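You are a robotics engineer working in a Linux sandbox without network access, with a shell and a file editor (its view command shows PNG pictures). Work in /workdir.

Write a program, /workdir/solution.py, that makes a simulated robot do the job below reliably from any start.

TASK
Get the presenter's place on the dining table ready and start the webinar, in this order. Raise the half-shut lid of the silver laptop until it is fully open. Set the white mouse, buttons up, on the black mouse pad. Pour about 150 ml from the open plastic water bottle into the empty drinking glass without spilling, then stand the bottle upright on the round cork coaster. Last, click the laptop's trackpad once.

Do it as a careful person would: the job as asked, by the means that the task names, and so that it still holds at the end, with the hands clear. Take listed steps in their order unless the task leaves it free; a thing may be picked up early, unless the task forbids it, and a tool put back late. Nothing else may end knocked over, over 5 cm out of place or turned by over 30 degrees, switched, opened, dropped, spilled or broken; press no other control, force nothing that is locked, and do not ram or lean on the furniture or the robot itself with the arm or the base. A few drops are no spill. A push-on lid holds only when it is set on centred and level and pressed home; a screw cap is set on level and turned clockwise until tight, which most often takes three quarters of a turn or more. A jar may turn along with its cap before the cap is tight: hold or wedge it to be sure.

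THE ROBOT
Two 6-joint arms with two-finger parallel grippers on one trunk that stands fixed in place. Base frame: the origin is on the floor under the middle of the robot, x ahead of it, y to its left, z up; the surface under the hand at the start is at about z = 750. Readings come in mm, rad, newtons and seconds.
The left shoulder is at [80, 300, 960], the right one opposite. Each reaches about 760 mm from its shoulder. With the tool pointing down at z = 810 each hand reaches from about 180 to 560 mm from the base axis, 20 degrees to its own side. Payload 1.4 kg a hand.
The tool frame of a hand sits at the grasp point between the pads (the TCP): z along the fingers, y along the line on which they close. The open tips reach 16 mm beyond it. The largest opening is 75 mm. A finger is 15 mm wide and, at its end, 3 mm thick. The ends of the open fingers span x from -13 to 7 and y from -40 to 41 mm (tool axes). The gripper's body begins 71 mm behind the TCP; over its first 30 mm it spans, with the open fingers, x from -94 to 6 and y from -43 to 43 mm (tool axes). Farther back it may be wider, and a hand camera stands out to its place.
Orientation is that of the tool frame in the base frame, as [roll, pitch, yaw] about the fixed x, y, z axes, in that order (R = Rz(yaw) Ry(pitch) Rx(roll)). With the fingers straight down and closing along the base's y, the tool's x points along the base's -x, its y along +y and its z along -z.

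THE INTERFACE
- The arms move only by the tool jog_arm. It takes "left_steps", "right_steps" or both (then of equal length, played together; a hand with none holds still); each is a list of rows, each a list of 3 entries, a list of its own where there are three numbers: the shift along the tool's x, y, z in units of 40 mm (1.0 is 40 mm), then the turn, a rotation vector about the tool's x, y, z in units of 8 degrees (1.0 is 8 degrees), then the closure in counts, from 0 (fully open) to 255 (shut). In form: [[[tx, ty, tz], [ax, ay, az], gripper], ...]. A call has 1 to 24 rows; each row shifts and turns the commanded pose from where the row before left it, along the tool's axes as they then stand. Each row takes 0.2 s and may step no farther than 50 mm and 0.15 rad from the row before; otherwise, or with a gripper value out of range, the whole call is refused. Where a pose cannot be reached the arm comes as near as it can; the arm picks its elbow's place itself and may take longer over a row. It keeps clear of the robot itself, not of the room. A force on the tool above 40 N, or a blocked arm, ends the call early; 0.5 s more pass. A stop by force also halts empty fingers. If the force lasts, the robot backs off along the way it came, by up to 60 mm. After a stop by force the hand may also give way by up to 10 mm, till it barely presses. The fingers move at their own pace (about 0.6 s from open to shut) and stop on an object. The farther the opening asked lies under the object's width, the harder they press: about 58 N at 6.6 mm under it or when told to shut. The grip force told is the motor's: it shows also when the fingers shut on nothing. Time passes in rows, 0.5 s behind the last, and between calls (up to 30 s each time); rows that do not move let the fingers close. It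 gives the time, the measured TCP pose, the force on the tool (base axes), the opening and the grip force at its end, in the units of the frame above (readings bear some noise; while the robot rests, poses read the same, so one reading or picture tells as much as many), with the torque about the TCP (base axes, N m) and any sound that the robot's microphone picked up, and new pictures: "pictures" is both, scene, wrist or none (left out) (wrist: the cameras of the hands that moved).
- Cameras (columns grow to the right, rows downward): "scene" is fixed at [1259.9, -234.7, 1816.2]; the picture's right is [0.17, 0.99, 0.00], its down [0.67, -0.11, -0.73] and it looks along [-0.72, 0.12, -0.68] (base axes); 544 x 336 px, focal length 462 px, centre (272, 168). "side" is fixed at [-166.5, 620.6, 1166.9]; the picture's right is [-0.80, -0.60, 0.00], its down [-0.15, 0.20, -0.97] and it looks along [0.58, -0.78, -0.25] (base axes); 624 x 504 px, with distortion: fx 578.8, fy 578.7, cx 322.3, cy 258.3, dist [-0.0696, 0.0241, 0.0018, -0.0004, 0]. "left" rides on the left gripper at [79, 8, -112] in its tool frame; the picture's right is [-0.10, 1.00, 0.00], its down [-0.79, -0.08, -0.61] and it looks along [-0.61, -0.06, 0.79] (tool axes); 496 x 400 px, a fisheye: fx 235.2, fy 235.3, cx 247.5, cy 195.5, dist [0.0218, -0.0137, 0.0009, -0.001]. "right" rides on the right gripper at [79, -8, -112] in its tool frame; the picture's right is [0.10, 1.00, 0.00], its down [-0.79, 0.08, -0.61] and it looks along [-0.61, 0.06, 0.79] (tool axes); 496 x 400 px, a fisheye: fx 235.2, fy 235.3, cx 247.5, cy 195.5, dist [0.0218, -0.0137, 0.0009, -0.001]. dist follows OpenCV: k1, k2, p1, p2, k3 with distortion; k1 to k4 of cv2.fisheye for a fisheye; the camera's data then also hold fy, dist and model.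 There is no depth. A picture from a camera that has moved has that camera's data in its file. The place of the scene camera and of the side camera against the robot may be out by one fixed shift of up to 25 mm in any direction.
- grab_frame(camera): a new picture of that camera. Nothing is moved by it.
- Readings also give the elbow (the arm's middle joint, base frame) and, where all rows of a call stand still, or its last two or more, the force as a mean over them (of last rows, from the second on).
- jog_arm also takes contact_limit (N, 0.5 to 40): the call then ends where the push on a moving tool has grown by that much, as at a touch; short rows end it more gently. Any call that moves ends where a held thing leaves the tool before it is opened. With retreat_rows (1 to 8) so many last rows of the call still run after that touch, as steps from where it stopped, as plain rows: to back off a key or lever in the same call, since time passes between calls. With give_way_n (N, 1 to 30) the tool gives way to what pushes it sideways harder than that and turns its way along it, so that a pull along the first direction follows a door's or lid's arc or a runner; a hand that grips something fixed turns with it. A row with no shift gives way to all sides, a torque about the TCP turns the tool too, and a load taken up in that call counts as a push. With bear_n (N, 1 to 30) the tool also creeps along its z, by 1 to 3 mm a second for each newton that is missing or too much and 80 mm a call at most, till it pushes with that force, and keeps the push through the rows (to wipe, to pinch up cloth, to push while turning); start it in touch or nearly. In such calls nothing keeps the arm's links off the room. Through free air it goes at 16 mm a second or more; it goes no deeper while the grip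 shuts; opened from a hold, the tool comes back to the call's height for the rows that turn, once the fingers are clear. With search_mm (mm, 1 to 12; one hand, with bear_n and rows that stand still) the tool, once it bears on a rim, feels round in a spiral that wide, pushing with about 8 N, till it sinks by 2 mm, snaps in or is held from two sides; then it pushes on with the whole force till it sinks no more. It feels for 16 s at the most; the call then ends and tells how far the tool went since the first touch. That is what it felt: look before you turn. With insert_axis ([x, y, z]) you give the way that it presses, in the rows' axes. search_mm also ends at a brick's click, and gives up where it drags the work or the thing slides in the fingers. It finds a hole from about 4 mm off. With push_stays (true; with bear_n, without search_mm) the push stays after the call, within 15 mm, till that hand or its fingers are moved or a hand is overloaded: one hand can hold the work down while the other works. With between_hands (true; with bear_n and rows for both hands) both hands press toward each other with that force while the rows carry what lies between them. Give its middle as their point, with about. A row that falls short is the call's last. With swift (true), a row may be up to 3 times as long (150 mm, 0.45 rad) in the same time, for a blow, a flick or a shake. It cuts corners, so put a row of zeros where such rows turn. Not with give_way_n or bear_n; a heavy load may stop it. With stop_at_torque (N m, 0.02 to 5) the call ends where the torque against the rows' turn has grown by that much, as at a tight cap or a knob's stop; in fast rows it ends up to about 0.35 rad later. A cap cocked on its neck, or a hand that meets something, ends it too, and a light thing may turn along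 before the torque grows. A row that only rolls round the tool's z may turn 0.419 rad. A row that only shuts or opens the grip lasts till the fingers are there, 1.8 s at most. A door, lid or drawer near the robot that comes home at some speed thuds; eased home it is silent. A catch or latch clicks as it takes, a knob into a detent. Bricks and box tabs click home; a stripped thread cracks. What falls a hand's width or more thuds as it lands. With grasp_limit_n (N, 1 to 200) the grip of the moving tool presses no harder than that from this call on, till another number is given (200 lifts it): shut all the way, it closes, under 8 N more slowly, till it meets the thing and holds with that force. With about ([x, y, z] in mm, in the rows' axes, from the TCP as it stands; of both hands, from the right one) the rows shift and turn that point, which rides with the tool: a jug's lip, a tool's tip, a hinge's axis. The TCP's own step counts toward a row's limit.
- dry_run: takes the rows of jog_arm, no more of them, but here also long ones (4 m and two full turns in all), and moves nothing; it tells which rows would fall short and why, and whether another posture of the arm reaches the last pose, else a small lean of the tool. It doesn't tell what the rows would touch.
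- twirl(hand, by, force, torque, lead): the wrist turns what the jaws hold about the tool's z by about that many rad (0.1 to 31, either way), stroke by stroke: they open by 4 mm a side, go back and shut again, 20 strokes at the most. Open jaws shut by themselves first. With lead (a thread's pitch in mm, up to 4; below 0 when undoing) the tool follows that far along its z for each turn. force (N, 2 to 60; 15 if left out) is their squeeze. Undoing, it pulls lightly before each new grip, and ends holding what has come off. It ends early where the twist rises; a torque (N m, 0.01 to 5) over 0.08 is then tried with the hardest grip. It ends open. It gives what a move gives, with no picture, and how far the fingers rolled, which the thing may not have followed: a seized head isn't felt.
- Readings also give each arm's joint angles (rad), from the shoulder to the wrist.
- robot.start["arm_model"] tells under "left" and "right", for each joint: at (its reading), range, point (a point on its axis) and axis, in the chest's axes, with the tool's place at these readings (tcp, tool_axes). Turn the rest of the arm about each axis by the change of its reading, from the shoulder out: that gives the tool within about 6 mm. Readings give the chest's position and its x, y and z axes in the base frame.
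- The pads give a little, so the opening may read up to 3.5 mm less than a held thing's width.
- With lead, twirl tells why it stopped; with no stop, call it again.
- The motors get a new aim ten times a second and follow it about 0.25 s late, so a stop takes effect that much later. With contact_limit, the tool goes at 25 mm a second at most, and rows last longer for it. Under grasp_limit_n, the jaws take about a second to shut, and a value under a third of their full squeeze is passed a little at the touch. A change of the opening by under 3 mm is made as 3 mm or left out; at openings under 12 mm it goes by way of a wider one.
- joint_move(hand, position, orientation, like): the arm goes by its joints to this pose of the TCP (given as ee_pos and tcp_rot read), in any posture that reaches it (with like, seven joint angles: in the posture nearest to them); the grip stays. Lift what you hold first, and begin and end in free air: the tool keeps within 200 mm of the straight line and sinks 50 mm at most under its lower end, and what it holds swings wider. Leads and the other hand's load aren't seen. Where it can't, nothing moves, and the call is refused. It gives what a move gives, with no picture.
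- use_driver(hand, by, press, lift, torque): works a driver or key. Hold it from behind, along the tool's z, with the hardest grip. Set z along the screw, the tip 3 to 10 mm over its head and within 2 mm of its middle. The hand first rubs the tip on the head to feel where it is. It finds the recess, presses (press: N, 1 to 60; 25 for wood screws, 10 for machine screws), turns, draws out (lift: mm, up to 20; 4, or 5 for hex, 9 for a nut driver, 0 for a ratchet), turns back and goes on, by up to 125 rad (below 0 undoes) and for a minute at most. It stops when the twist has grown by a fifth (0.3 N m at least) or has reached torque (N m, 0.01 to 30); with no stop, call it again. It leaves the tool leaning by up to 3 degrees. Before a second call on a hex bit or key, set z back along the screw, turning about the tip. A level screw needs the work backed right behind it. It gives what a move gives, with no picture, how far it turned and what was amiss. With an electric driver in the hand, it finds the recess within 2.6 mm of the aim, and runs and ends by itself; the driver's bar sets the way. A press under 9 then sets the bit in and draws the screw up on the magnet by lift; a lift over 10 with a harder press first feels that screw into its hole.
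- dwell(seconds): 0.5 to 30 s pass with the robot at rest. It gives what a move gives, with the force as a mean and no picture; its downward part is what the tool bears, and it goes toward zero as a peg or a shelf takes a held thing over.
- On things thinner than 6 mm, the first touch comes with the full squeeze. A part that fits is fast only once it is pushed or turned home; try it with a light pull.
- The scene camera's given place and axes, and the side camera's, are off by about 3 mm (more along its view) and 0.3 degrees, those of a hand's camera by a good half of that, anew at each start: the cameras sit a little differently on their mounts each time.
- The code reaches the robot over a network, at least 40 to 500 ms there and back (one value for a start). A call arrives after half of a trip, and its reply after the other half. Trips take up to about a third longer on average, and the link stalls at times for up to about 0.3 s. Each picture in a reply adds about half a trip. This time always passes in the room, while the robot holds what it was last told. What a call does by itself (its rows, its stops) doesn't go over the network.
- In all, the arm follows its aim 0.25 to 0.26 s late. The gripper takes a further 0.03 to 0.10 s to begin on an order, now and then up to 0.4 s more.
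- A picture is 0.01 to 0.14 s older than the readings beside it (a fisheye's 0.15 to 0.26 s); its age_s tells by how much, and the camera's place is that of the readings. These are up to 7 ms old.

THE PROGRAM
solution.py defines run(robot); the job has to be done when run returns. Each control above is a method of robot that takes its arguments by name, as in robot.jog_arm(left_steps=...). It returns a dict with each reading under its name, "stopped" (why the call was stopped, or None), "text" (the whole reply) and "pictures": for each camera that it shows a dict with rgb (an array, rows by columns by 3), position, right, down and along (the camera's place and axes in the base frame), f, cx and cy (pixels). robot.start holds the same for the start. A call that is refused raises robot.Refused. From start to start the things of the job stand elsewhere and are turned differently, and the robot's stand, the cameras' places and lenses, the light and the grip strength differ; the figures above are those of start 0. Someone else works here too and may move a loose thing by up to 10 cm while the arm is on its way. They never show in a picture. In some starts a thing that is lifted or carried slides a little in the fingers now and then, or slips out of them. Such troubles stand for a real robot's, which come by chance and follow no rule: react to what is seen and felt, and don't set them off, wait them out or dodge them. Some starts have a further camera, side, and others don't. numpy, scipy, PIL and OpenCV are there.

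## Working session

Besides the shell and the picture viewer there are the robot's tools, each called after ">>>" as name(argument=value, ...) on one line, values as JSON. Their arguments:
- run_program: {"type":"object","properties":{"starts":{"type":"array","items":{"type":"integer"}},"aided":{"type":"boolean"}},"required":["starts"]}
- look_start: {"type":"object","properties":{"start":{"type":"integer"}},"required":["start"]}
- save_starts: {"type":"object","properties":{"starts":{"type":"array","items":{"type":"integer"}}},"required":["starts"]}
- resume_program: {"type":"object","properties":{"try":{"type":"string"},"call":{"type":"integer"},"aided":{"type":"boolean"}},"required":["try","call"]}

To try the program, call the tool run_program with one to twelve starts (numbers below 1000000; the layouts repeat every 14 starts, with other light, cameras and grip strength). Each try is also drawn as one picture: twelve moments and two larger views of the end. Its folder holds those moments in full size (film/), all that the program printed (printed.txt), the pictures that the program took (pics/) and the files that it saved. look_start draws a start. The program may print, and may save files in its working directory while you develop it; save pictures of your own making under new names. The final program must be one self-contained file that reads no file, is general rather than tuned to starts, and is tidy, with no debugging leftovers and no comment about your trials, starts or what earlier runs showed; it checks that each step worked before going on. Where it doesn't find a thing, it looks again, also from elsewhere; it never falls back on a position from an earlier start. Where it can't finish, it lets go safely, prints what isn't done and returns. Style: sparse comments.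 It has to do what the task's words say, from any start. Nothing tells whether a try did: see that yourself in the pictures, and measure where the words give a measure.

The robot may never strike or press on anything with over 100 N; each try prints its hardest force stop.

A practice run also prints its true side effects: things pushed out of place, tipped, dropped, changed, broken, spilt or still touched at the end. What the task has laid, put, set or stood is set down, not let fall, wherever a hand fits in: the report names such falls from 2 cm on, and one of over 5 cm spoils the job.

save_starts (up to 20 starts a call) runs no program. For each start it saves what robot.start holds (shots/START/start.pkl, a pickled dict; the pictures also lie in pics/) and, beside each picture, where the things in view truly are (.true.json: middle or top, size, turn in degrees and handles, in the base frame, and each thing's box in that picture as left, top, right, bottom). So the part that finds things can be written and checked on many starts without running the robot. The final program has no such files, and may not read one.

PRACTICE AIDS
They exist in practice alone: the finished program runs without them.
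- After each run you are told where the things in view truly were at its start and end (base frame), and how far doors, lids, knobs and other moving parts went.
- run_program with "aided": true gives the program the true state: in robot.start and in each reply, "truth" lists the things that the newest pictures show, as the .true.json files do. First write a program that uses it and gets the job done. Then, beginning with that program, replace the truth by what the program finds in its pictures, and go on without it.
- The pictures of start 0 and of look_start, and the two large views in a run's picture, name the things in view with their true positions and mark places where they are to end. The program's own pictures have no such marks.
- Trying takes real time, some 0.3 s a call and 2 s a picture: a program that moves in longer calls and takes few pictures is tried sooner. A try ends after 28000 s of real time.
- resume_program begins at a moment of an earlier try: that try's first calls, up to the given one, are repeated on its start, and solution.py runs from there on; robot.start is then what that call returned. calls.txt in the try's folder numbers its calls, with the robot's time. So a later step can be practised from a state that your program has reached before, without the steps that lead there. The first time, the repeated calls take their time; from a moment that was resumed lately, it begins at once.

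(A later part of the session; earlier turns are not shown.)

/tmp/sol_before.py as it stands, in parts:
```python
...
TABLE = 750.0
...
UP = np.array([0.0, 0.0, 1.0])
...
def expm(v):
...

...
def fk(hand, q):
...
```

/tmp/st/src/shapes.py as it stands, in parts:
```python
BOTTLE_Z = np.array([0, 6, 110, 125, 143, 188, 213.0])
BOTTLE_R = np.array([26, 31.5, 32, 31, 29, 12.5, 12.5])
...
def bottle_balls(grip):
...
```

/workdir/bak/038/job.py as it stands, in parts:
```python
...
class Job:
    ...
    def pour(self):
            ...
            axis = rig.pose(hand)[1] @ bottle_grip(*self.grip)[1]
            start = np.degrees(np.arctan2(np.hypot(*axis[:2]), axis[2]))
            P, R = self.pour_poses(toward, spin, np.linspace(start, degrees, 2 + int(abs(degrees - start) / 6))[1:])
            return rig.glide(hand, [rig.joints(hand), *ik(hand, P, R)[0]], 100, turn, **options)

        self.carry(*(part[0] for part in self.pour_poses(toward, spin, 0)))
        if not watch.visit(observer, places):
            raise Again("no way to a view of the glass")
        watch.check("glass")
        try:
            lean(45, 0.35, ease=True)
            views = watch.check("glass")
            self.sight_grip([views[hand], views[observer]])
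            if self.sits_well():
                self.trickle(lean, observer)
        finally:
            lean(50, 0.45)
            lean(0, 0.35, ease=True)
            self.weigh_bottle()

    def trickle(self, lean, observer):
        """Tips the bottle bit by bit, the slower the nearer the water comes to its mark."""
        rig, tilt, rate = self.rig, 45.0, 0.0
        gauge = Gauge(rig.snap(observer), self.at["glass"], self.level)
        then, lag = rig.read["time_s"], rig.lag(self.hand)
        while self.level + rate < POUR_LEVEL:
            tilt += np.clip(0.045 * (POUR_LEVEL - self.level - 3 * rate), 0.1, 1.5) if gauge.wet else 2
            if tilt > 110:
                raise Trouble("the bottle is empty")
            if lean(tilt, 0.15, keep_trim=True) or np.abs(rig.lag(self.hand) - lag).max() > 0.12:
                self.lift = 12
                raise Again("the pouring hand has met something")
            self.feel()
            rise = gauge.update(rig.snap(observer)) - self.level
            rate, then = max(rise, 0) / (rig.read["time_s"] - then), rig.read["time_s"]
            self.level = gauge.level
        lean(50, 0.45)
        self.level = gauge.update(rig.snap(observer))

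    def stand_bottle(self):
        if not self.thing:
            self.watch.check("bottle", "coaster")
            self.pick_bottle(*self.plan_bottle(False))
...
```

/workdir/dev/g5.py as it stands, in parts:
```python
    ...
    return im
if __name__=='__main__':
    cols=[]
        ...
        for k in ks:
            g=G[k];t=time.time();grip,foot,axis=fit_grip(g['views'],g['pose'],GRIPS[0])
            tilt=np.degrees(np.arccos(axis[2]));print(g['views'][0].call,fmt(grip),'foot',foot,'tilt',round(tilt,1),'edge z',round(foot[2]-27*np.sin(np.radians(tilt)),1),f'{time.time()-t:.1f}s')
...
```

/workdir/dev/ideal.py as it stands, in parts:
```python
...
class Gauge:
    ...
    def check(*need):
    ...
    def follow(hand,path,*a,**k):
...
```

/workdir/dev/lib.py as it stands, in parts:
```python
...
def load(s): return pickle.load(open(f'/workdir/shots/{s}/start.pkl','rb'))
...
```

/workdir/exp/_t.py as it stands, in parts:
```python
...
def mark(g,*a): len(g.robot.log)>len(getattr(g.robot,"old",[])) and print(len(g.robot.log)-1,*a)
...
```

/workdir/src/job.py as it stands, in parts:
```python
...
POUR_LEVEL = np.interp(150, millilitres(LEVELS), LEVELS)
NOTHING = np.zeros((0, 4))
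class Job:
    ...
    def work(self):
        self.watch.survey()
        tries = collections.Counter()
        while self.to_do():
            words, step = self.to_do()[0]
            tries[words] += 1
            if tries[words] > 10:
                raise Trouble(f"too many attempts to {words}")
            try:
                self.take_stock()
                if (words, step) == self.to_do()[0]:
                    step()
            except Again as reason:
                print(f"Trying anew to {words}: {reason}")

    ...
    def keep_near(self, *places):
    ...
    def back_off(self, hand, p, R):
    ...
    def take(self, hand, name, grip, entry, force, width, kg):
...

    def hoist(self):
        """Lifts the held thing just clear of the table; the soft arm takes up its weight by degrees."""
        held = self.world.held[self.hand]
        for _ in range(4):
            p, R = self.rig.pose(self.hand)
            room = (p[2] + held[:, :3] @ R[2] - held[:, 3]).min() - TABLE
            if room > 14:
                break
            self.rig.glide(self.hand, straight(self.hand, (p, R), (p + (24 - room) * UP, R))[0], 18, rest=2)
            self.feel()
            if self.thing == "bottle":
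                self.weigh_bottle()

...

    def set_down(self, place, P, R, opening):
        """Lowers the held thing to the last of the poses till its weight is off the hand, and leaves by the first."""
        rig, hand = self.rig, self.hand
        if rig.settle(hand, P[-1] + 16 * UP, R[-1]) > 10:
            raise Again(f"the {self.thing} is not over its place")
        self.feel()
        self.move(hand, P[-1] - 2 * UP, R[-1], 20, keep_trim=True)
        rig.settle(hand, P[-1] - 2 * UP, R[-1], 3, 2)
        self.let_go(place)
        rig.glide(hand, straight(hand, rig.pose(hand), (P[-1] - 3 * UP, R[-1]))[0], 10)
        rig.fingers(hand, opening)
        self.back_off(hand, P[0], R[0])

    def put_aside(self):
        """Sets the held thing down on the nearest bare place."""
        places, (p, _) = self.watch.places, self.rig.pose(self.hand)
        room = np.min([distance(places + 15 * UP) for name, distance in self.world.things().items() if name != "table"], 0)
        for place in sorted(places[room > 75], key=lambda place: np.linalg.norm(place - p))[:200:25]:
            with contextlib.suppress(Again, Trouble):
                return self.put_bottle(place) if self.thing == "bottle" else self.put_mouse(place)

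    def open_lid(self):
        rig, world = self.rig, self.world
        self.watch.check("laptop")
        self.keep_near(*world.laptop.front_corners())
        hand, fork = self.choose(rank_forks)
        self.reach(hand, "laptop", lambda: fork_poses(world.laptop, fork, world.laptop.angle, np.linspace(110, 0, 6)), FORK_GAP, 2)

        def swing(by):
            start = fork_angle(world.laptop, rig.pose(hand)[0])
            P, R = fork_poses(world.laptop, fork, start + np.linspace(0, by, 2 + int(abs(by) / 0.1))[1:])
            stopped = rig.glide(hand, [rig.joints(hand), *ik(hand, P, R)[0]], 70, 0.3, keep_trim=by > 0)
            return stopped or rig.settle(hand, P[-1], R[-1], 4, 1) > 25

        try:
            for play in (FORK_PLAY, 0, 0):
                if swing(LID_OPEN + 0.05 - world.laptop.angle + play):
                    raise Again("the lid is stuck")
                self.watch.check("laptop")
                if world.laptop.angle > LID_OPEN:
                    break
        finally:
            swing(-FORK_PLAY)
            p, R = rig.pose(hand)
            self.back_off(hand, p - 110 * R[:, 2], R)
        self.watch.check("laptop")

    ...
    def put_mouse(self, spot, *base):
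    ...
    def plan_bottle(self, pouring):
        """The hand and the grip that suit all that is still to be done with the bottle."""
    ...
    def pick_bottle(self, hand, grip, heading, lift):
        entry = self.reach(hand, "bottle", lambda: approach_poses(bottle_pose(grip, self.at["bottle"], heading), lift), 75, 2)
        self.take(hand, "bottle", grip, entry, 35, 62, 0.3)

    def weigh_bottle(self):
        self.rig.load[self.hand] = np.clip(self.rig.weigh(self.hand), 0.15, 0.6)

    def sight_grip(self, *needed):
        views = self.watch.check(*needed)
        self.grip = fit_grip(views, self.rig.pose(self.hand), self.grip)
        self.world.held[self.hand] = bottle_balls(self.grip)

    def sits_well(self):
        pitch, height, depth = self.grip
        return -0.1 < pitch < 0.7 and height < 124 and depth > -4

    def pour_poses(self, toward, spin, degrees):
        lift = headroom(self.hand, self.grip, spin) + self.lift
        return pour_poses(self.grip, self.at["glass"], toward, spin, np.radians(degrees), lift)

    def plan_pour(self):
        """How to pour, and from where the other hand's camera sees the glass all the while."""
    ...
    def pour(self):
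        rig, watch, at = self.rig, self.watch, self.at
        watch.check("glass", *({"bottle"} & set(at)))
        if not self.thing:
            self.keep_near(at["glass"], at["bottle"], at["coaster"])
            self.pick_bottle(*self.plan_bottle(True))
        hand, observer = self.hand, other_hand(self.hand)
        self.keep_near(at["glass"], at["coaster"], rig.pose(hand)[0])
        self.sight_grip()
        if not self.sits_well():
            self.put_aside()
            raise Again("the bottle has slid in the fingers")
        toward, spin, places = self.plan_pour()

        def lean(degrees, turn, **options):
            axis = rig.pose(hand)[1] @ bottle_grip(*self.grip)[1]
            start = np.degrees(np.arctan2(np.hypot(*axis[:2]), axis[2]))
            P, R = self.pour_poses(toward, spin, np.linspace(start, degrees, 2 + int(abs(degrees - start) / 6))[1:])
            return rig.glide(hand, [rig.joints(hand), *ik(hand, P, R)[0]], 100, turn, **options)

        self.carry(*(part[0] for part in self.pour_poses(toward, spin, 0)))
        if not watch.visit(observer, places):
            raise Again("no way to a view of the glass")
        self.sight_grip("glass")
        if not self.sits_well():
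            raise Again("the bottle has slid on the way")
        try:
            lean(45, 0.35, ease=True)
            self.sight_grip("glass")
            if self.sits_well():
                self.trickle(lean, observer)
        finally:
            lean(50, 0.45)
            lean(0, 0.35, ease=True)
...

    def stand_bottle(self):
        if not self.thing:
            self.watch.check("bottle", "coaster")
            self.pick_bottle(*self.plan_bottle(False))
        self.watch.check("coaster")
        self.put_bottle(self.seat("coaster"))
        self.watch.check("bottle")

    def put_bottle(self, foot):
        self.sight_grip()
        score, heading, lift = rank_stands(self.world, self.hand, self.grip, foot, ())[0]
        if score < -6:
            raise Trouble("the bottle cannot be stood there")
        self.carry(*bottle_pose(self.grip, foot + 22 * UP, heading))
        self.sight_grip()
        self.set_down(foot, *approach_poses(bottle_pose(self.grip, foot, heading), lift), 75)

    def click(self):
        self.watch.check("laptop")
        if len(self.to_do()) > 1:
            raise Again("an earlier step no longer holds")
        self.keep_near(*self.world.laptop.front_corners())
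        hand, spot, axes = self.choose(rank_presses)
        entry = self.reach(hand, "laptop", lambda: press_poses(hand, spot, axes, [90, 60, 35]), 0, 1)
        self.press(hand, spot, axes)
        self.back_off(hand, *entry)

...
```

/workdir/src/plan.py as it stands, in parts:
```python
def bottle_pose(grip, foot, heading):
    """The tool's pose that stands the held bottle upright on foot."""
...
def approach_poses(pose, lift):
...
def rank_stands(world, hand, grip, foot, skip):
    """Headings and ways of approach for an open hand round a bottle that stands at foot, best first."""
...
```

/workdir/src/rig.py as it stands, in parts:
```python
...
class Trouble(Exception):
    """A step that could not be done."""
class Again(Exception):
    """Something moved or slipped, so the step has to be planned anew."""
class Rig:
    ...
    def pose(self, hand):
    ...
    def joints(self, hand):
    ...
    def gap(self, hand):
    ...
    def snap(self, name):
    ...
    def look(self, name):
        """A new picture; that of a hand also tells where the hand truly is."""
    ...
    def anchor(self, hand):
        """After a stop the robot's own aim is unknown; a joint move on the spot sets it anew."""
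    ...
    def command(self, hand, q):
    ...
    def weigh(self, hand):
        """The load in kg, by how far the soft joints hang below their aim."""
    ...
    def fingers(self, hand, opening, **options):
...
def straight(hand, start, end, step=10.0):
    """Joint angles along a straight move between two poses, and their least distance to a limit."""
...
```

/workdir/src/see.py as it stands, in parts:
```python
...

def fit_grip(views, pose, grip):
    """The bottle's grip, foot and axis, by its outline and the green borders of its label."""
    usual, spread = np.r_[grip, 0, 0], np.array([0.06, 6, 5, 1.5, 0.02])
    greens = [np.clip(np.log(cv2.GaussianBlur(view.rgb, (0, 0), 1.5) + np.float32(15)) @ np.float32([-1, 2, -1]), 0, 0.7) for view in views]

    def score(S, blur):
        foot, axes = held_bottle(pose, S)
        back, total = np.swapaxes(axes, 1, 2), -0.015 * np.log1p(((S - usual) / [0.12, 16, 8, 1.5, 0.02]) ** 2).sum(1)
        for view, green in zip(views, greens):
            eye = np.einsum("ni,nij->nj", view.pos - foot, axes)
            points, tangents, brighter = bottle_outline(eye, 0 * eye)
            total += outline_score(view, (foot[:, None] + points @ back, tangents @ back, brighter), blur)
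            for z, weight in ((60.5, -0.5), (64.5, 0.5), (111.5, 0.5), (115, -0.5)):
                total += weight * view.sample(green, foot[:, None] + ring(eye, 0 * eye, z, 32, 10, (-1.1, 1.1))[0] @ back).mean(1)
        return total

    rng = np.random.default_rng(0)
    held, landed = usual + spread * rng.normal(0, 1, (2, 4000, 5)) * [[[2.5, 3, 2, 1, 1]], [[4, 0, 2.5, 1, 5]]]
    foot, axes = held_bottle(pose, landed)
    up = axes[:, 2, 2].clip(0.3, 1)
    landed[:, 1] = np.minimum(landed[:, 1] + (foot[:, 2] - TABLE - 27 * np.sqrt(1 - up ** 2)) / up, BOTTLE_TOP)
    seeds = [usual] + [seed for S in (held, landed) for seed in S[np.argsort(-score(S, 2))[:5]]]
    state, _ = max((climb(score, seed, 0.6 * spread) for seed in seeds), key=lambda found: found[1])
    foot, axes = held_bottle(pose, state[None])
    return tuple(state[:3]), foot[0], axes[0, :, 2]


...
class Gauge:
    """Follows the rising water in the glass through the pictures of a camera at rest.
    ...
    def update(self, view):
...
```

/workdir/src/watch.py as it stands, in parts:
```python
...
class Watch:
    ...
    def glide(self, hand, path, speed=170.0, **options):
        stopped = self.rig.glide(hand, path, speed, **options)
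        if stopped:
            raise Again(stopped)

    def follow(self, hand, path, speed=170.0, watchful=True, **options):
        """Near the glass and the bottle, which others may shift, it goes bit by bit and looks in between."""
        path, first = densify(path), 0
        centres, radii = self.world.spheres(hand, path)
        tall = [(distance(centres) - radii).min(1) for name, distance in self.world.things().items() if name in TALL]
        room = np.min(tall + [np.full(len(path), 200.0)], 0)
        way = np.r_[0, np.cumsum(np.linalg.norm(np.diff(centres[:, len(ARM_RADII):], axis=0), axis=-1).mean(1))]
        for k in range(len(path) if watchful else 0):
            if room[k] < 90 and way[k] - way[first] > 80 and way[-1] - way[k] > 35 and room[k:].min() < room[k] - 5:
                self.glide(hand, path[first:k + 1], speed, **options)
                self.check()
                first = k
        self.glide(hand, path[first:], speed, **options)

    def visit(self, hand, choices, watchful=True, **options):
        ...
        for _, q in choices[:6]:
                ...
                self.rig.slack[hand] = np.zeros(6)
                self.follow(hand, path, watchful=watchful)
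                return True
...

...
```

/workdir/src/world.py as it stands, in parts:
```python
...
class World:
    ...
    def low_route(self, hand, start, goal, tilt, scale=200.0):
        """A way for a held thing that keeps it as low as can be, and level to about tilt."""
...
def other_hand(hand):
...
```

View /workdir/view/a.png

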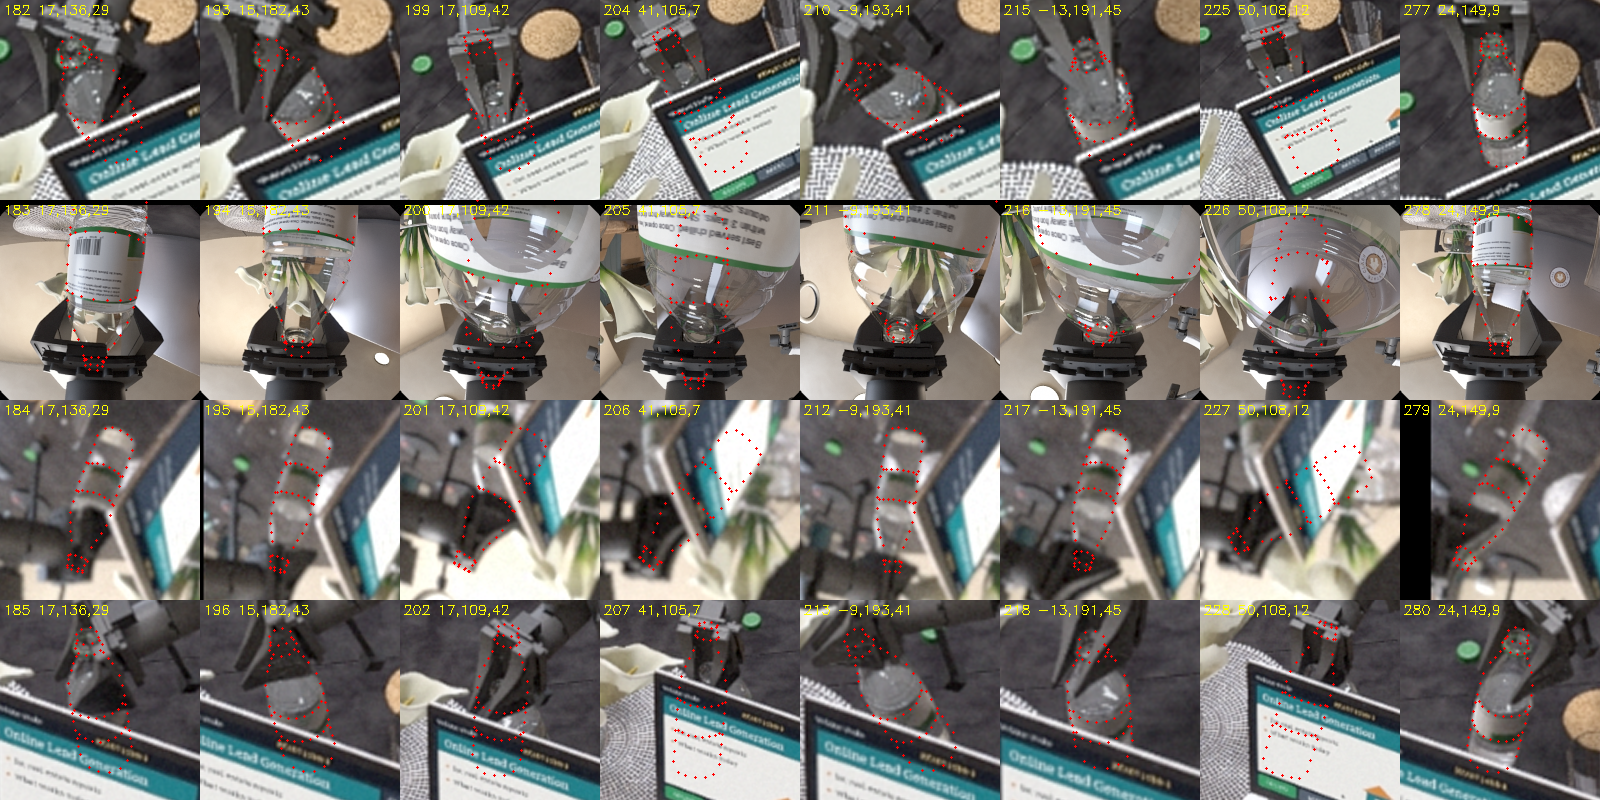

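```bash
cd /workdir && export OMP_NUM_THREADS=1 OPENBLAS_NUM_THREADS=1 && python3 - <<'E'
def edit(path,pairs):
    s=open(path).read()
    for a,b in pairs:
        assert s.count(a)==1,(path,a)
        s=s.replace(a,b)
    open(path,'w').write(s)
edit('src/see.py',[('def fit_grip(views, pose, grip):','def fit_grip(views, pose, gap, grip):'),
('''        for view, green in zip(views, greens):
''','''        total -= 0.02 * np.maximum(np.abs(2 * np.interp(S[:, 1], BOTTLE_Z, BOTTLE_R) - gap) - 12, 0)
        for view, green in zip(views, greens):
''')])
edit('src/rig.py',[('''        if stopped:
            self.aim[hand] = fk(hand, self.command(hand, self.joints(hand)))
            self.adrift.add(hand)
        return stopped
''','''        if stopped:
            self.relax(hand)
        return stopped

    def relax(self, hand):
        self.aim[hand] = fk(hand, self.command(hand, self.joints(hand)))
        self.adrift.add(hand)
''')])
edit('src/watch.py',[('''    def follow(self, hand, path, speed=170.0, watchful=True, **options):''','''    def follow(self, hand, path, watchful):'''),
('''                self.glide(hand, path[first:k + 1], speed, **options)''','''                self.glide(hand, path[first:k + 1])'''),
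('''        self.glide(hand, path[first:], speed, **options)''','''        self.glide(hand, path[first:])'''),
('''self.follow(hand, path, watchful=watchful)''','''self.follow(hand, path, watchful)''')])
s=open('src/job.py').read()
def between(a,b,new):
    global s
    i=s.index(a);j=s.index(b,i);s=s[:i]+new+s[j:]
between('    def hoist(self):','    def set_down','''    def room(self):
        """How high the held thing hangs over the table."""
        (p, R), held = self.rig.pose(self.hand), self.world.held[self.hand]
        return (p[2] + held[:, :3] @ R[2] - held[:, 3]).min() - TABLE

    def hoist(self):
        """Lifts the held thing just clear of the table; the soft arm takes up its weight by degrees."""
        for _ in range(4):
            if self.room() > 14:
                break
            p, R = self.rig.pose(self.hand)
            self.rig.glide(self.hand, straight(self.hand, (p, R), (p + (24 - self.room()) * UP, R))[0], 18, rest=2)
            self.feel()
            if self.thing == "bottle":
                self.weigh_bottle()

    def holds(self):
        return abs(self.rig.gap(self.hand) - self.width) < 3

    def feel(self):
        if not self.holds():
            raise Again(f"the {self.thing} has slipped")

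    def let_go(self, place):
        self.at[self.thing], self.thing = place, None
        self.world.held[self.hand], self.rig.load[self.hand] = NOTHING, 0.0

    def notice_loss(self):
        """Where the fingers have lost their thing, takes them away from it and has it looked for."""
        hand = self.hand
        if self.thing == "mouse" and not self.holds():
            p, R = self.rig.pose(hand)
            self.watch.lost.add("mouse")
            self.let_go(np.r_[p[:2], TABLE, np.arctan2(R[0, 1], -R[1, 1])])
            self.back_off(hand, p + 90 * UP, R)
        elif self.thing == "bottle":
            self.sight_grip()
            if not self.holds() or (self.room() < 10 and not self.sits_well()):
                self.right_bottle()
                p, R = self.rig.pose(hand)
                self.watch.lost.add("bottle")
                self.let_go(np.r_[p[:2], TABLE])
                self.rig.fingers(hand, 75)
                self.back_off(hand, p - 85 * R[:, 2], R)

    def right_bottle(self):
        """A bottle that has slid down to the table may lean in the fingers; this turns it upright about its foot."""
        rig, hand = self.rig, self.hand
        rig.load[hand] = 0.0
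        rig.relax(hand)
        rig.anchor(hand)
        for _ in range(6):
            foot, axis = self.sight_grip()
            if rig.gap(hand) < 12 or (axis[2] > 0.997 and self.room() < 9):
                break
            (p, R), lean = rig.pose(hand), np.cross(axis, UP)
            turn = expm(lean * 0.2 / max(np.linalg.norm(lean), 0.2))
            foot_to = foot - min(foot[2] - TABLE, 15) * UP
            rig.glide(hand, straight(hand, (p, R), (foot_to + turn @ (p - foot), turn @ R))[0], 30, keep_trim=True)

    def carry(self, p, R):
        """Goes bit by bit and looks in between, so as not to drag along what has slid down."""
        self.hoist()
        hand, height, bottle = self.hand, self.grip[1], self.thing == "bottle"
        path = self.world.low_route(hand, self.rig.pose(hand), (p, R), 0.05 if bottle else 0.3)
        if path is None:
            raise Again(f"no clear way for the {self.thing}")
        way = np.r_[0, np.cumsum(np.linalg.norm(np.diff(fk(hand, path)[0], axis=0), axis=1) + 0.01)]
        marks = np.unique(np.searchsorted(way, np.linspace(0, way[-1], int(way[-1] / (35 if bottle else 100)) + 2)))
        for first, last in zip(marks[:-1], marks[1:]):
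            self.watch.glide(hand, path[first:last + 1], 100, turn=0.45, ease=True)
            self.feel()
            views = self.watch.check()
            if bottle:
                self.sight_grip(views)
                if self.grip[1] > height + 10:
                    raise Again("the bottle has slid in the fingers")

''')
between('        for place in sorted(places[room > 75]','    def open_lid','''        for place in sorted(places[room > 75], key=lambda place: np.linalg.norm(place - p))[:200:25]:
            self.notice_loss()
            with contextlib.suppress(Again, Trouble):
                if self.thing == "bottle":
                    self.put_bottle(place)
                elif self.thing == "mouse":
                    self.put_mouse(place)

''')
between('        self.take(hand, "bottle", grip','    def sits_well','''        self.take(hand, "bottle", grip, entry, 35, 62, 0.3)
        self.sight_grip()
        if not self.sits_well():
            raise Again("the bottle has slid in the fingers")

    def weigh_bottle(self):
        self.rig.load[self.hand] = np.clip(self.rig.weigh(self.hand), 0.15, 0.6)

    def sight_grip(self, views=None):
        """Sees how the bottle sits in the fingers; gives its foot and axis."""
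        rig = self.rig
        views = views or [rig.look(name) for name in rig.slack]
        self.grip, foot, axis = fit_grip(views, rig.pose(self.hand), rig.gap(self.hand), self.grip)
        self.world.held[self.hand] = bottle_balls(self.grip)
        return foot, axis

''')
between('        watch.check("glass", *({"bottle"}','        toward, spin, places = self.plan_pour()','''        if self.thing and not self.sits_well():
            self.put_aside()
            raise Again("the bottle needs a better grip")
        watch.check("glass", *({"bottle"} & set(at)))
        if not self.thing:
            self.keep_near(at["glass"], at["bottle"], at["coaster"])
            self.pick_bottle(*self.plan_bottle(True))
        hand, observer = self.hand, other_hand(self.hand)
        self.keep_near(at["glass"], at["coaster"], rig.pose(hand)[0])
''')
between('        self.sight_grip("glass")\n        if not self.sits_well():\n            raise Again("the bottle has slid on','    def stand_bottle','''        watch.check("glass")
        try:
            lean(45, 0.35, ease=True)
            self.sight_grip(watch.check("glass"))
            if self.holds() and self.sits_well():
                self.trickle(lean, observer)
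        finally:
            if self.holds():
                self.sight_grip()
                lean(0, 0.35, ease=True)
                self.weigh_bottle()

    def trickle(self, lean, observer):
        """Tips the bottle bit by bit, the slower the nearer the water comes to its mark."""
        rig, tilt, rate = self.rig, 45.0, 0.0
        gauge = Gauge(rig.snap(observer), self.at["glass"], self.level)
        then, lag = rig.read["time_s"], rig.lag(self.hand)
        try:
            while self.level + rate < POUR_LEVEL:
                tilt += np.clip(0.045 * (POUR_LEVEL - self.level - 3 * rate), 0.1, 1.5) if gauge.wet else 2
                if tilt > 110:
                    raise Trouble("the bottle is empty")
                if lean(tilt, 0.15, keep_trim=True) or np.abs(rig.lag(self.hand) - lag).max() > 0.12:
                    self.lift = 12
                    raise Again("the pouring hand has met something")
                self.feel()
                rise = gauge.update(rig.snap(observer)) - self.level
                rate, then = max(rise, 0) / (rig.read["time_s"] - then), rig.read["time_s"]
                self.level = gauge.level
        finally:
            lean(50, 0.45)
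        self.level = gauge.update(rig.snap(observer))

''')
between('    def put_bottle','    def click','''    def put_bottle(self, foot):
        score, heading, lift = rank_stands(self.world, self.hand, self.grip, foot, ())[0]
        if score < -6:
            raise Trouble("the bottle cannot be stood there")
        self.carry(*bottle_pose(self.grip, foot + 22 * UP, heading))
        self.set_down(foot, *approach_poses(bottle_pose(self.grip, foot, heading), lift), 75)

''')
s=s.replace('if tries[words] > 10:','if tries[words] > 15:')
open('src/job.py','w').write(s)
E
grep -n "BOTTLE_Z\b" src/shapes.py src/head.py | head -3; sed -i "s/fit_grip(g\['views'\],g\['pose'\],GRIPS\[0\])/fit_grip(g['views'],g['pose'],GAP[g['views'][0].call],GRIPS[0])/; s/^if __name__=='__main__':/GAP={182:60.5,193:31.2,199:21.1,204:21.1,210:21,215:21,225:21,277:56.9}\nif __name__=='__main__':/" dev/g5.py && python3 dev/g5.py; sed -n 20,76p dev/ideal.py
```

```text
src/shapes.py:1:BOTTLE_Z = np.array([0, 6, 110, 125, 143, 188, 213.0])
182 17,136,29 foot [ 560.9 -183.7  750.1] tilt 0.6 edge z 749.8 2.2s
193 15,182,43 foot [ 534.1 -188.3  747.9] tilt 4.2 edge z 746.0 2.2s
199 13,152,27 foot [ 620.  -120.9  786.6] tilt 11.5 edge z 781.3 2.2s
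204 -18,189,10 foot [ 580.8 -190.   760.1] tilt 29.9 edge z 746.7 2.2s
210 -9,193,41 foot [ 557.1 -208.8  752.5] tilt 17.8 edge z 744.2 2.2s
215 -13,191,45 foot [ 580.4 -234.7  749.8] tilt 10.4 edge z 744.9 2.2s
225 61,216,2 foot [699.6  78.3 803.4] tilt 55.3 edge z 781.2 2.2s
277 24,149,9 foot [ 529.  -219.5  754.7] tilt 12.6 edge z 748.8 2.2s
            assert len(rows)<=24
            p,R=s.pose[h]
            for t,w,g in rows:
                assert np.linalg.norm(t)*40<=50 and np.linalg.norm(w)*np.radians(8)<=0.15,(t,w)
                p=p+R@np.array(t)*40;R=R@expm(np.array(w)*np.radians(8))
            s.pose[h]=p,R;s.r['time_s']+=0.2*len(rows)+0.7
            gap=75*(1-g/255)
            if g==255 and 'grasp_limit_n' in k: gap={20:56,35:62}[k['grasp_limit_n']]
            elif g==255 and s.r[h+'_finger_gap']>50 and s.job.thing and s.job.hand==h: gap=s.r[h+'_finger_gap']
            s.r[h+'_finger_gap']=gap
        return s.update()
Rig.command=lambda s,h,q:q
Rig.pose=lambda s,h:s.told(h)
Rig.weigh=lambda s,h:0.4
Rig.look=Rig.snap=lambda s,n:None
Job.sight_grip=lambda s,*n:s.watch.check(*n)
class Gauge:
    def __init__(s,v,g,l): s.level,s.wet,s.n=l,False,0
    def update(s,v):
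        s.n+=1
        if s.n>17: s.wet=True;s.level+=4
        return s.level
    def at_rest(s,v): return s.level
def simulate(n,moves={},verbose=False):
    rb=Ideal(n);job=rb.job=Job(rb);T=truth(n);at=job.at
    def survey():
        for h in SIDE: rb.pose[h]=fk(h,mirrored(h,PARKED));job.rig.aim[h]=rb.pose[h]
        job.rig.read=rb.update();c=lambda n:np.r_[T[n]['centre'][:2],750.]
        at.update(laptop=laptop_from(T['laptop lid']).state,bottle=c('water bottle'),glass=c('drinking glass'),coaster=c('cork coaster'),
                  pad=np.r_[c('mouse pad'),np.radians(T['mouse pad']['yaw']+60)],mouse=np.r_[c('computer mouse'),np.radians(T['computer mouse']['yaw']+90)])
        for k,d in moves.items(): at[k][:2]+=d
        job.watch.places=GRID[::4,::4].reshape(-1,3)
    def check(*need):
        job.checks=getattr(job,'checks',0)+1
        for h in SIDE:
            L=job.world.laptop;p=job.rig.pose(h)[0];d=p-L.hinge
            if abs(job.rig.gap(h)-FORK_GAP)<1 and abs(abs(d@L.along)-148)<5: at['laptop'][3]=max(at['laptop'][3],fork_angle(L,p)-0.1)
        return {k:None for k in job.rig.slack}
    job.watch.survey=survey;job.watch.check=check
    out=[]
    for name in ('choose','plan_bottle','plan_pour'):
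        def wrap(f,name=name):
            def g(*a):
                r=f(*a);out.append('%s eye%s cost %.0f sc %.0f'%(np.degrees(r[:2]).round(),((lambda p,R:p+R@CAMERA_AT)(*fk(other_hand(job.hand),r[2][0][1]))-at['glass']).round(),r[2][0][0],max(s for s,t,p in rank_pours(job.world,job.hand,job.grip) if (t,p)==r[:2])) if name=='plan_pour' else r[0][0]+(str(GRIPS.index(r[1])) if name=='plan_bottle' else ''));return r
            return g
        setattr(job,name,wrap(getattr(job,name)))
    t0=time.time();tight=[]
    def follow(hand,path,*a,**k):
        c=job.world.clearance(hand,densify(path),skip=('beyond',),slack={'table':15});z=fk(hand,densify(path))[0][:,2];tight.append('%.0f'%c.min()+('*' if c.min()<min(c[0],c[-1],25)-3 else '')+(f'^{z.max()-max(z[0],z[-1]):.0f}' if job.thing and hand==job.hand and z.max()>max(z[0],z[-1])+8 else ''));return Watch.follow(job.watch,hand,path,*a,**k)
    job.watch.follow=follow
    try:
        job.work();job.finish()
    except (Trouble,Again) as e: out.append('!! '+str(e))
    print(n,moves,' '.join(out),'calls',rb.calls,'checks',job.checks,'t',round(rb.r['time_s']),'cpu',round(time.time()-t0),' '.join(tight),flush=True)
    return job
if __name__=='__main__':
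    for n in sys.argv[1:]: simulate(int(n))
```

```bash
cd /workdir && cat src/ORDER && wc -l src/*.py && cat dev/ideal.py && cat dev/all.sh && cat dev/build.sh && cat dev/logwrap.py
```

```text
head kin cam calib shapes rig world plan see watch job
  176 src/calib.py
   87 src/cam.py
    9 src/head.py
  423 src/job.py
  109 src/kin.py
  153 src/plan.py
  163 src/rig.py
  261 src/see.py
   91 src/shapes.py
  157 src/watch.py
  179 src/world.py
 1808 total
# the job on an ideal robot with perfect sight; usage: ideal.py layouts... [shift=name:seed]
exec(open('/workdir/dev/lib.py').read())
import traceback
class Ideal:
    class Refused(Exception): pass
    def __init__(s,n):
        s.start=load(n);s.r=dict(s.start);s.notes=[];s.calls=0;s.job=None;s.least=(999,'')
        s.pose={h:fk(h,from_reading(h,s.r[h+'_joint angles'])) for h in SIDE};s.update()
    def update(s):
        s.r=dict(s.r,stopped=None,heard="click",text="")
        for h,(p,R) in s.pose.items():
            q=ik(h,p,R)[0];s.r[h+'_joint angles']=to_reading(h,q);s.r[h+'_ee_pos']=p;s.r[h+'_tcp_rot']=Rotation.from_matrix(R).as_euler('xyz')
        s.calls+=1;return s.r
    def joint_move(s,**k): return s.update()
    def dwell(s,**k): return s.update()
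    def jog_arm(s,**k):
        for h in SIDE:
            rows=k.get(h+'_steps')
            if not rows: continue
            assert len(rows)<=24
            p,R=s.pose[h]
            for t,w,g in rows:
                assert np.linalg.norm(t)*40<=50 and np.linalg.norm(w)*np.radians(8)<=0.15,(t,w)
                p=p+R@np.array(t)*40;R=R@expm(np.array(w)*np.radians(8))
            s.pose[h]=p,R;s.r['time_s']+=0.2*len(rows)+0.7
            gap=75*(1-g/255)
            if g==255 and 'grasp_limit_n' in k: gap={20:56,35:62}[k['grasp_limit_n']]
            elif g==255 and s.r[h+'_finger_gap']>50 and s.job.thing and s.job.hand==h: gap=s.r[h+'_finger_gap']
            s.r[h+'_finger_gap']=gap
        return s.update()
Rig.command=lambda s,h,q:q
Rig.pose=lambda s,h:s.told(h)
Rig.weigh=lambda s,h:0.4
Rig.look=Rig.snap=lambda s,n:None
Job.sight_grip=lambda s,*n:s.watch.check(*n)
class Gauge:
    def __init__(s,v,g,l): s.level,s.wet,s.n=l,False,0
    def update(s,v):
        s.n+=1
        if s.n>17: s.wet=True;s.level+=4
        return s.level
    def at_rest(s,v): return s.level
def simulate(n,moves={},verbose=False):
    rb=Ideal(n);job=rb.job=Job(rb);T=truth(n);at=job.at
    def survey():
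        for h in SIDE: rb.pose[h]=fk(h,mirrored(h,PARKED));job.rig.aim[h]=rb.pose[h]
        job.rig.read=rb.update();c=lambda n:np.r_[T[n]['centre'][:2],750.]
        at.update(laptop=laptop_from(T['laptop lid']).state,bottle=c('water bottle'),glass=c('drinking glass'),coaster=c('cork coaster'),
                  pad=np.r_[c('mouse pad'),np.radians(T['mouse pad']['yaw']+60)],mouse=np.r_[c('computer mouse'),np.radians(T['computer mouse']['yaw']+90)])
        for k,d in moves.items(): at[k][:2]+=d
        job.watch.places=GRID[::4,::4].reshape(-1,3)
    def check(*need):
        job.checks=getattr(job,'checks',0)+1
        for h in SIDE:
            L=job.world.laptop;p=job.rig.pose(h)[0];d=p-L.hinge
            if abs(job.rig.gap(h)-FORK_GAP)<1 and abs(abs(d@L.along)-148)<5: at['laptop'][3]=max(at['laptop'][3],fork_angle(L,p)-0.1)
        return {k:None for k in job.rig.slack}
    job.watch.survey=survey;job.watch.check=check
    out=[]
    for name in ('choose','plan_bottle','plan_pour'):
        def wrap(f,name=name):
            def g(*a):
                r=f(*a);out.append('%s eye%s cost %.0f sc %.0f'%(np.degrees(r[:2]).round(),((lambda p,R:p+R@CAMERA_AT)(*fk(other_hand(job.hand),r[2][0][1]))-at['glass']).round(),r[2][0][0],max(s for s,t,p in rank_pours(job.world,job.hand,job.grip) if (t,p)==r[:2])) if name=='plan_pour' else r[0][0]+(str(GRIPS.index(r[1])) if name=='plan_bottle' else ''));return r
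            return g
        setattr(job,name,wrap(getattr(job,name)))
    t0=time.time();tight=[]
    def follow(hand,path,*a,**k):
        c=job.world.clearance(hand,densify(path),skip=('beyond',),slack={'table':15});z=fk(hand,densify(path))[0][:,2];tight.append('%.0f'%c.min()+('*' if c.min()<min(c[0],c[-1],25)-3 else '')+(f'^{z.max()-max(z[0],z[-1]):.0f}' if job.thing and hand==job.hand and z.max()>max(z[0],z[-1])+8 else ''));return Watch.follow(job.watch,hand,path,*a,**k)
    job.watch.follow=follow
    try:
        job.work();job.finish()
    except (Trouble,Again) as e: out.append('!! '+str(e))
    print(n,moves,' '.join(out),'calls',rb.calls,'checks',job.checks,'t',round(rb.r['time_s']),'cpu',round(time.time()-t0),' '.join(tight),flush=True)
    return job
if __name__=='__main__':
    for n in sys.argv[1:]: simulate(int(n))
#!/bin/bash
cd /workdir; export OMP_NUM_THREADS=1 OPENBLAS_NUM_THREADS=1
(python3 dev/ideal.py 0 1 2 3 4 5 6 > /tmp/o1 2>&1 &  python3 dev/ideal.py 7 8 9 10 11 12 13 > /tmp/o2 2>&1; wait); cat /tmp/o1 /tmp/o2 | grep -v resisted | cut -c1-200 | uniq -c
#!/bin/bash
# usage: build.sh [exp file]   (no argument: logged build; "final": plain build)
cd /workdir; : > solution.py; first=1
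for f in $(cat src/ORDER); do [ -f src/$f.py ] || continue; [ $first = 1 ] || printf '\n\n' >> solution.py; first=0; cat src/$f.py >> solution.py; done
if [ "$1" != final ]; then [ -n "$1" ] && cat $1 >> solution.py; cat dev/logwrap.py >> solution.py; fi
python3 -m py_compile solution.py && wc -l solution.py


import pickle as _pickle, traceback as _tb, time as _time
np.set_printoptions(precision=1,suppress=True,linewidth=200)
_NAMES={'glass':'drinking glass','bottle':'water bottle','coaster':'cork coaster','pad':'mouse pad','mouse':'computer mouse','laptop':'laptop lid'}
class _Log:
    def __init__(self, robot):
        self._r=robot; self.start=robot.start; self.Refused=robot.Refused; self.notes=[]; self.T={}; self.trace=[]
        self.log=[('start',None,self.start)]
    def __getattr__(self,name):
        f=getattr(self._r,name)
        def call(**k):
            r=f(**k); self.log.append((name,k,r))
            self.T.update({t['name']:t for t in r.get('truth') or []})
            if r.get('heard'): self.say('HEARD',r['heard'])
            if r.get('stopped'): self.say('STOP',r['stopped'][:100])
            return r
        return call
    def say(self,*a): self.trace.append(f'{len(self.log)-1} '+' '.join(str(x) for x in a))
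    def errs(self,at):
        out=[]
        for n,s in at.items():
            t=self.T.get(_NAMES[n])
            if t is None: out.append(f'{n[:3]} {s[:2].round()}');continue
            d=s[:2]-np.array(t['pivot' if n=='laptop' else 'centre'][:2])
            out.append(f'{n[:3]} {d[0]:.0f},{d[1]:.0f}'+(f' {np.degrees(s[3]):.1f}/{t["now"]}' if n=='laptop' else ''))
        return '; '.join(out)
_L=None
def _wrap(cls,name,show):
    f=getattr(cls,name)
    def g(self,*a,**k):
        t0=_time.process_time()
        try: r=f(self,*a,**k)
        except Exception as e:
            _L.say(name,'!!',type(e).__name__,str(e)[:80],show(self,a,None) if name=='check' else '');raise
        _L.say(name,show(self,a,r),f'[{_time.process_time()-t0:.0f}s]');return r
    setattr(cls,name,g)
_fmt=lambda x:str([np.round(y,2).tolist() if not isinstance(y,str) else y for y in x if not (isinstance(y,np.ndarray) and y.ndim>1)])
_wrap(Watch,'check',lambda s,a,r:f'{a} '+_L.errs(s.at))
_wrap(Watch,'survey',lambda s,a,r:f'{s.lost} '+_L.errs(s.at))
_wrap(Watch,'seek',lambda s,a,r:f'{a} '+_L.errs(s.at))
_wrap(Job,'choose',lambda s,a,r:a[0].__name__+_fmt(r))
_wrap(Job,'plan_bottle',lambda s,a,r:_fmt(r))
_wrap(Job,'reach',lambda s,a,r:f'{a[:2]} err {s.rig.pose(a[0])[0]-a[2]()[0][-1]}')
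_wrap(Job,'take',lambda s,a,r:f'{a[:2]} gap {s.width} weigh {s.rig.weigh(a[0]):.2f} z {s.rig.pose(a[0])[0][2]:.0f} {_L.T.get(_NAMES[a[1]],{}).get("foot_top_z")}')
_wrap(Job,'carry',lambda s,a,r:f'err {s.rig.pose(s.hand)[0]-a[0]}')
_wrap(Job,'set_down',lambda s,a,r:f'{a[0]}')
def _grip(s,a,r):
    p,R=s.rig.pose(s.hand);foot,axis=bottle_grip(*s.grip);t=_L.T.get('water bottle')
    return f'{np.degrees(s.grip[0]):.1f} {np.array(s.grip[1:])} tilt {np.degrees(np.arccos((R@axis)[2])):.1f} load {s.rig.load[s.hand]:.2f}'+(f' true {t["tilt"]} err {p+R@(foot+106.5*axis)-t["centre"]}' if t else '')
_wrap(Job,'sight_grip',_grip)
_wrap(Job,'plan_pour',lambda s,a,r:f'{np.degrees(r[:2])} cost {r[2][0][0]:.1f} eye {(lambda p,R:p+R@CAMERA_AT)(*fk(other_hand(s.hand),r[2][0][1]))-s.at["glass"]}')
def _gauge(s,a,r):
    v=a[0];_L.notes.append(('gauge',len(_L.log)-1,v.pos,v.R,s.glass,s.before.pos,s.before.R))
    return f'{r} wet {s.wet} t {_L.log[-2][2].get("time_s")} tilt {_L.T.get("water bottle",{}).get("tilt")}'
_wrap(Gauge,'update',_gauge)
for _n in ('open_lid','move_mouse','pour','stand_bottle','click','put_aside'): _wrap(Job,_n,lambda s,a,r:f'END t={s.rig.read["time_s"]}')
def _try(f):
    def g(self):
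        try: f(self)
        except (Trouble,Again): raise
        except Exception: print(_tb.format_exc()[-1200:]);raise
    return g
Job.work,Job.finish=_try(Job.work),_try(Job.finish)
_run=run
def run(robot):
    global _L
    L=_L=_Log(robot)
    try: _run(L)
    except Exception: print(_tb.format_exc()[-900:])
    finally:
        _pickle.dump(L.log,open('log.pkl','wb')); _pickle.dump(L.notes,open('notes.pkl','wb')); open('trace.txt','w').write('\n'.join(L.trace)+'\n')
```

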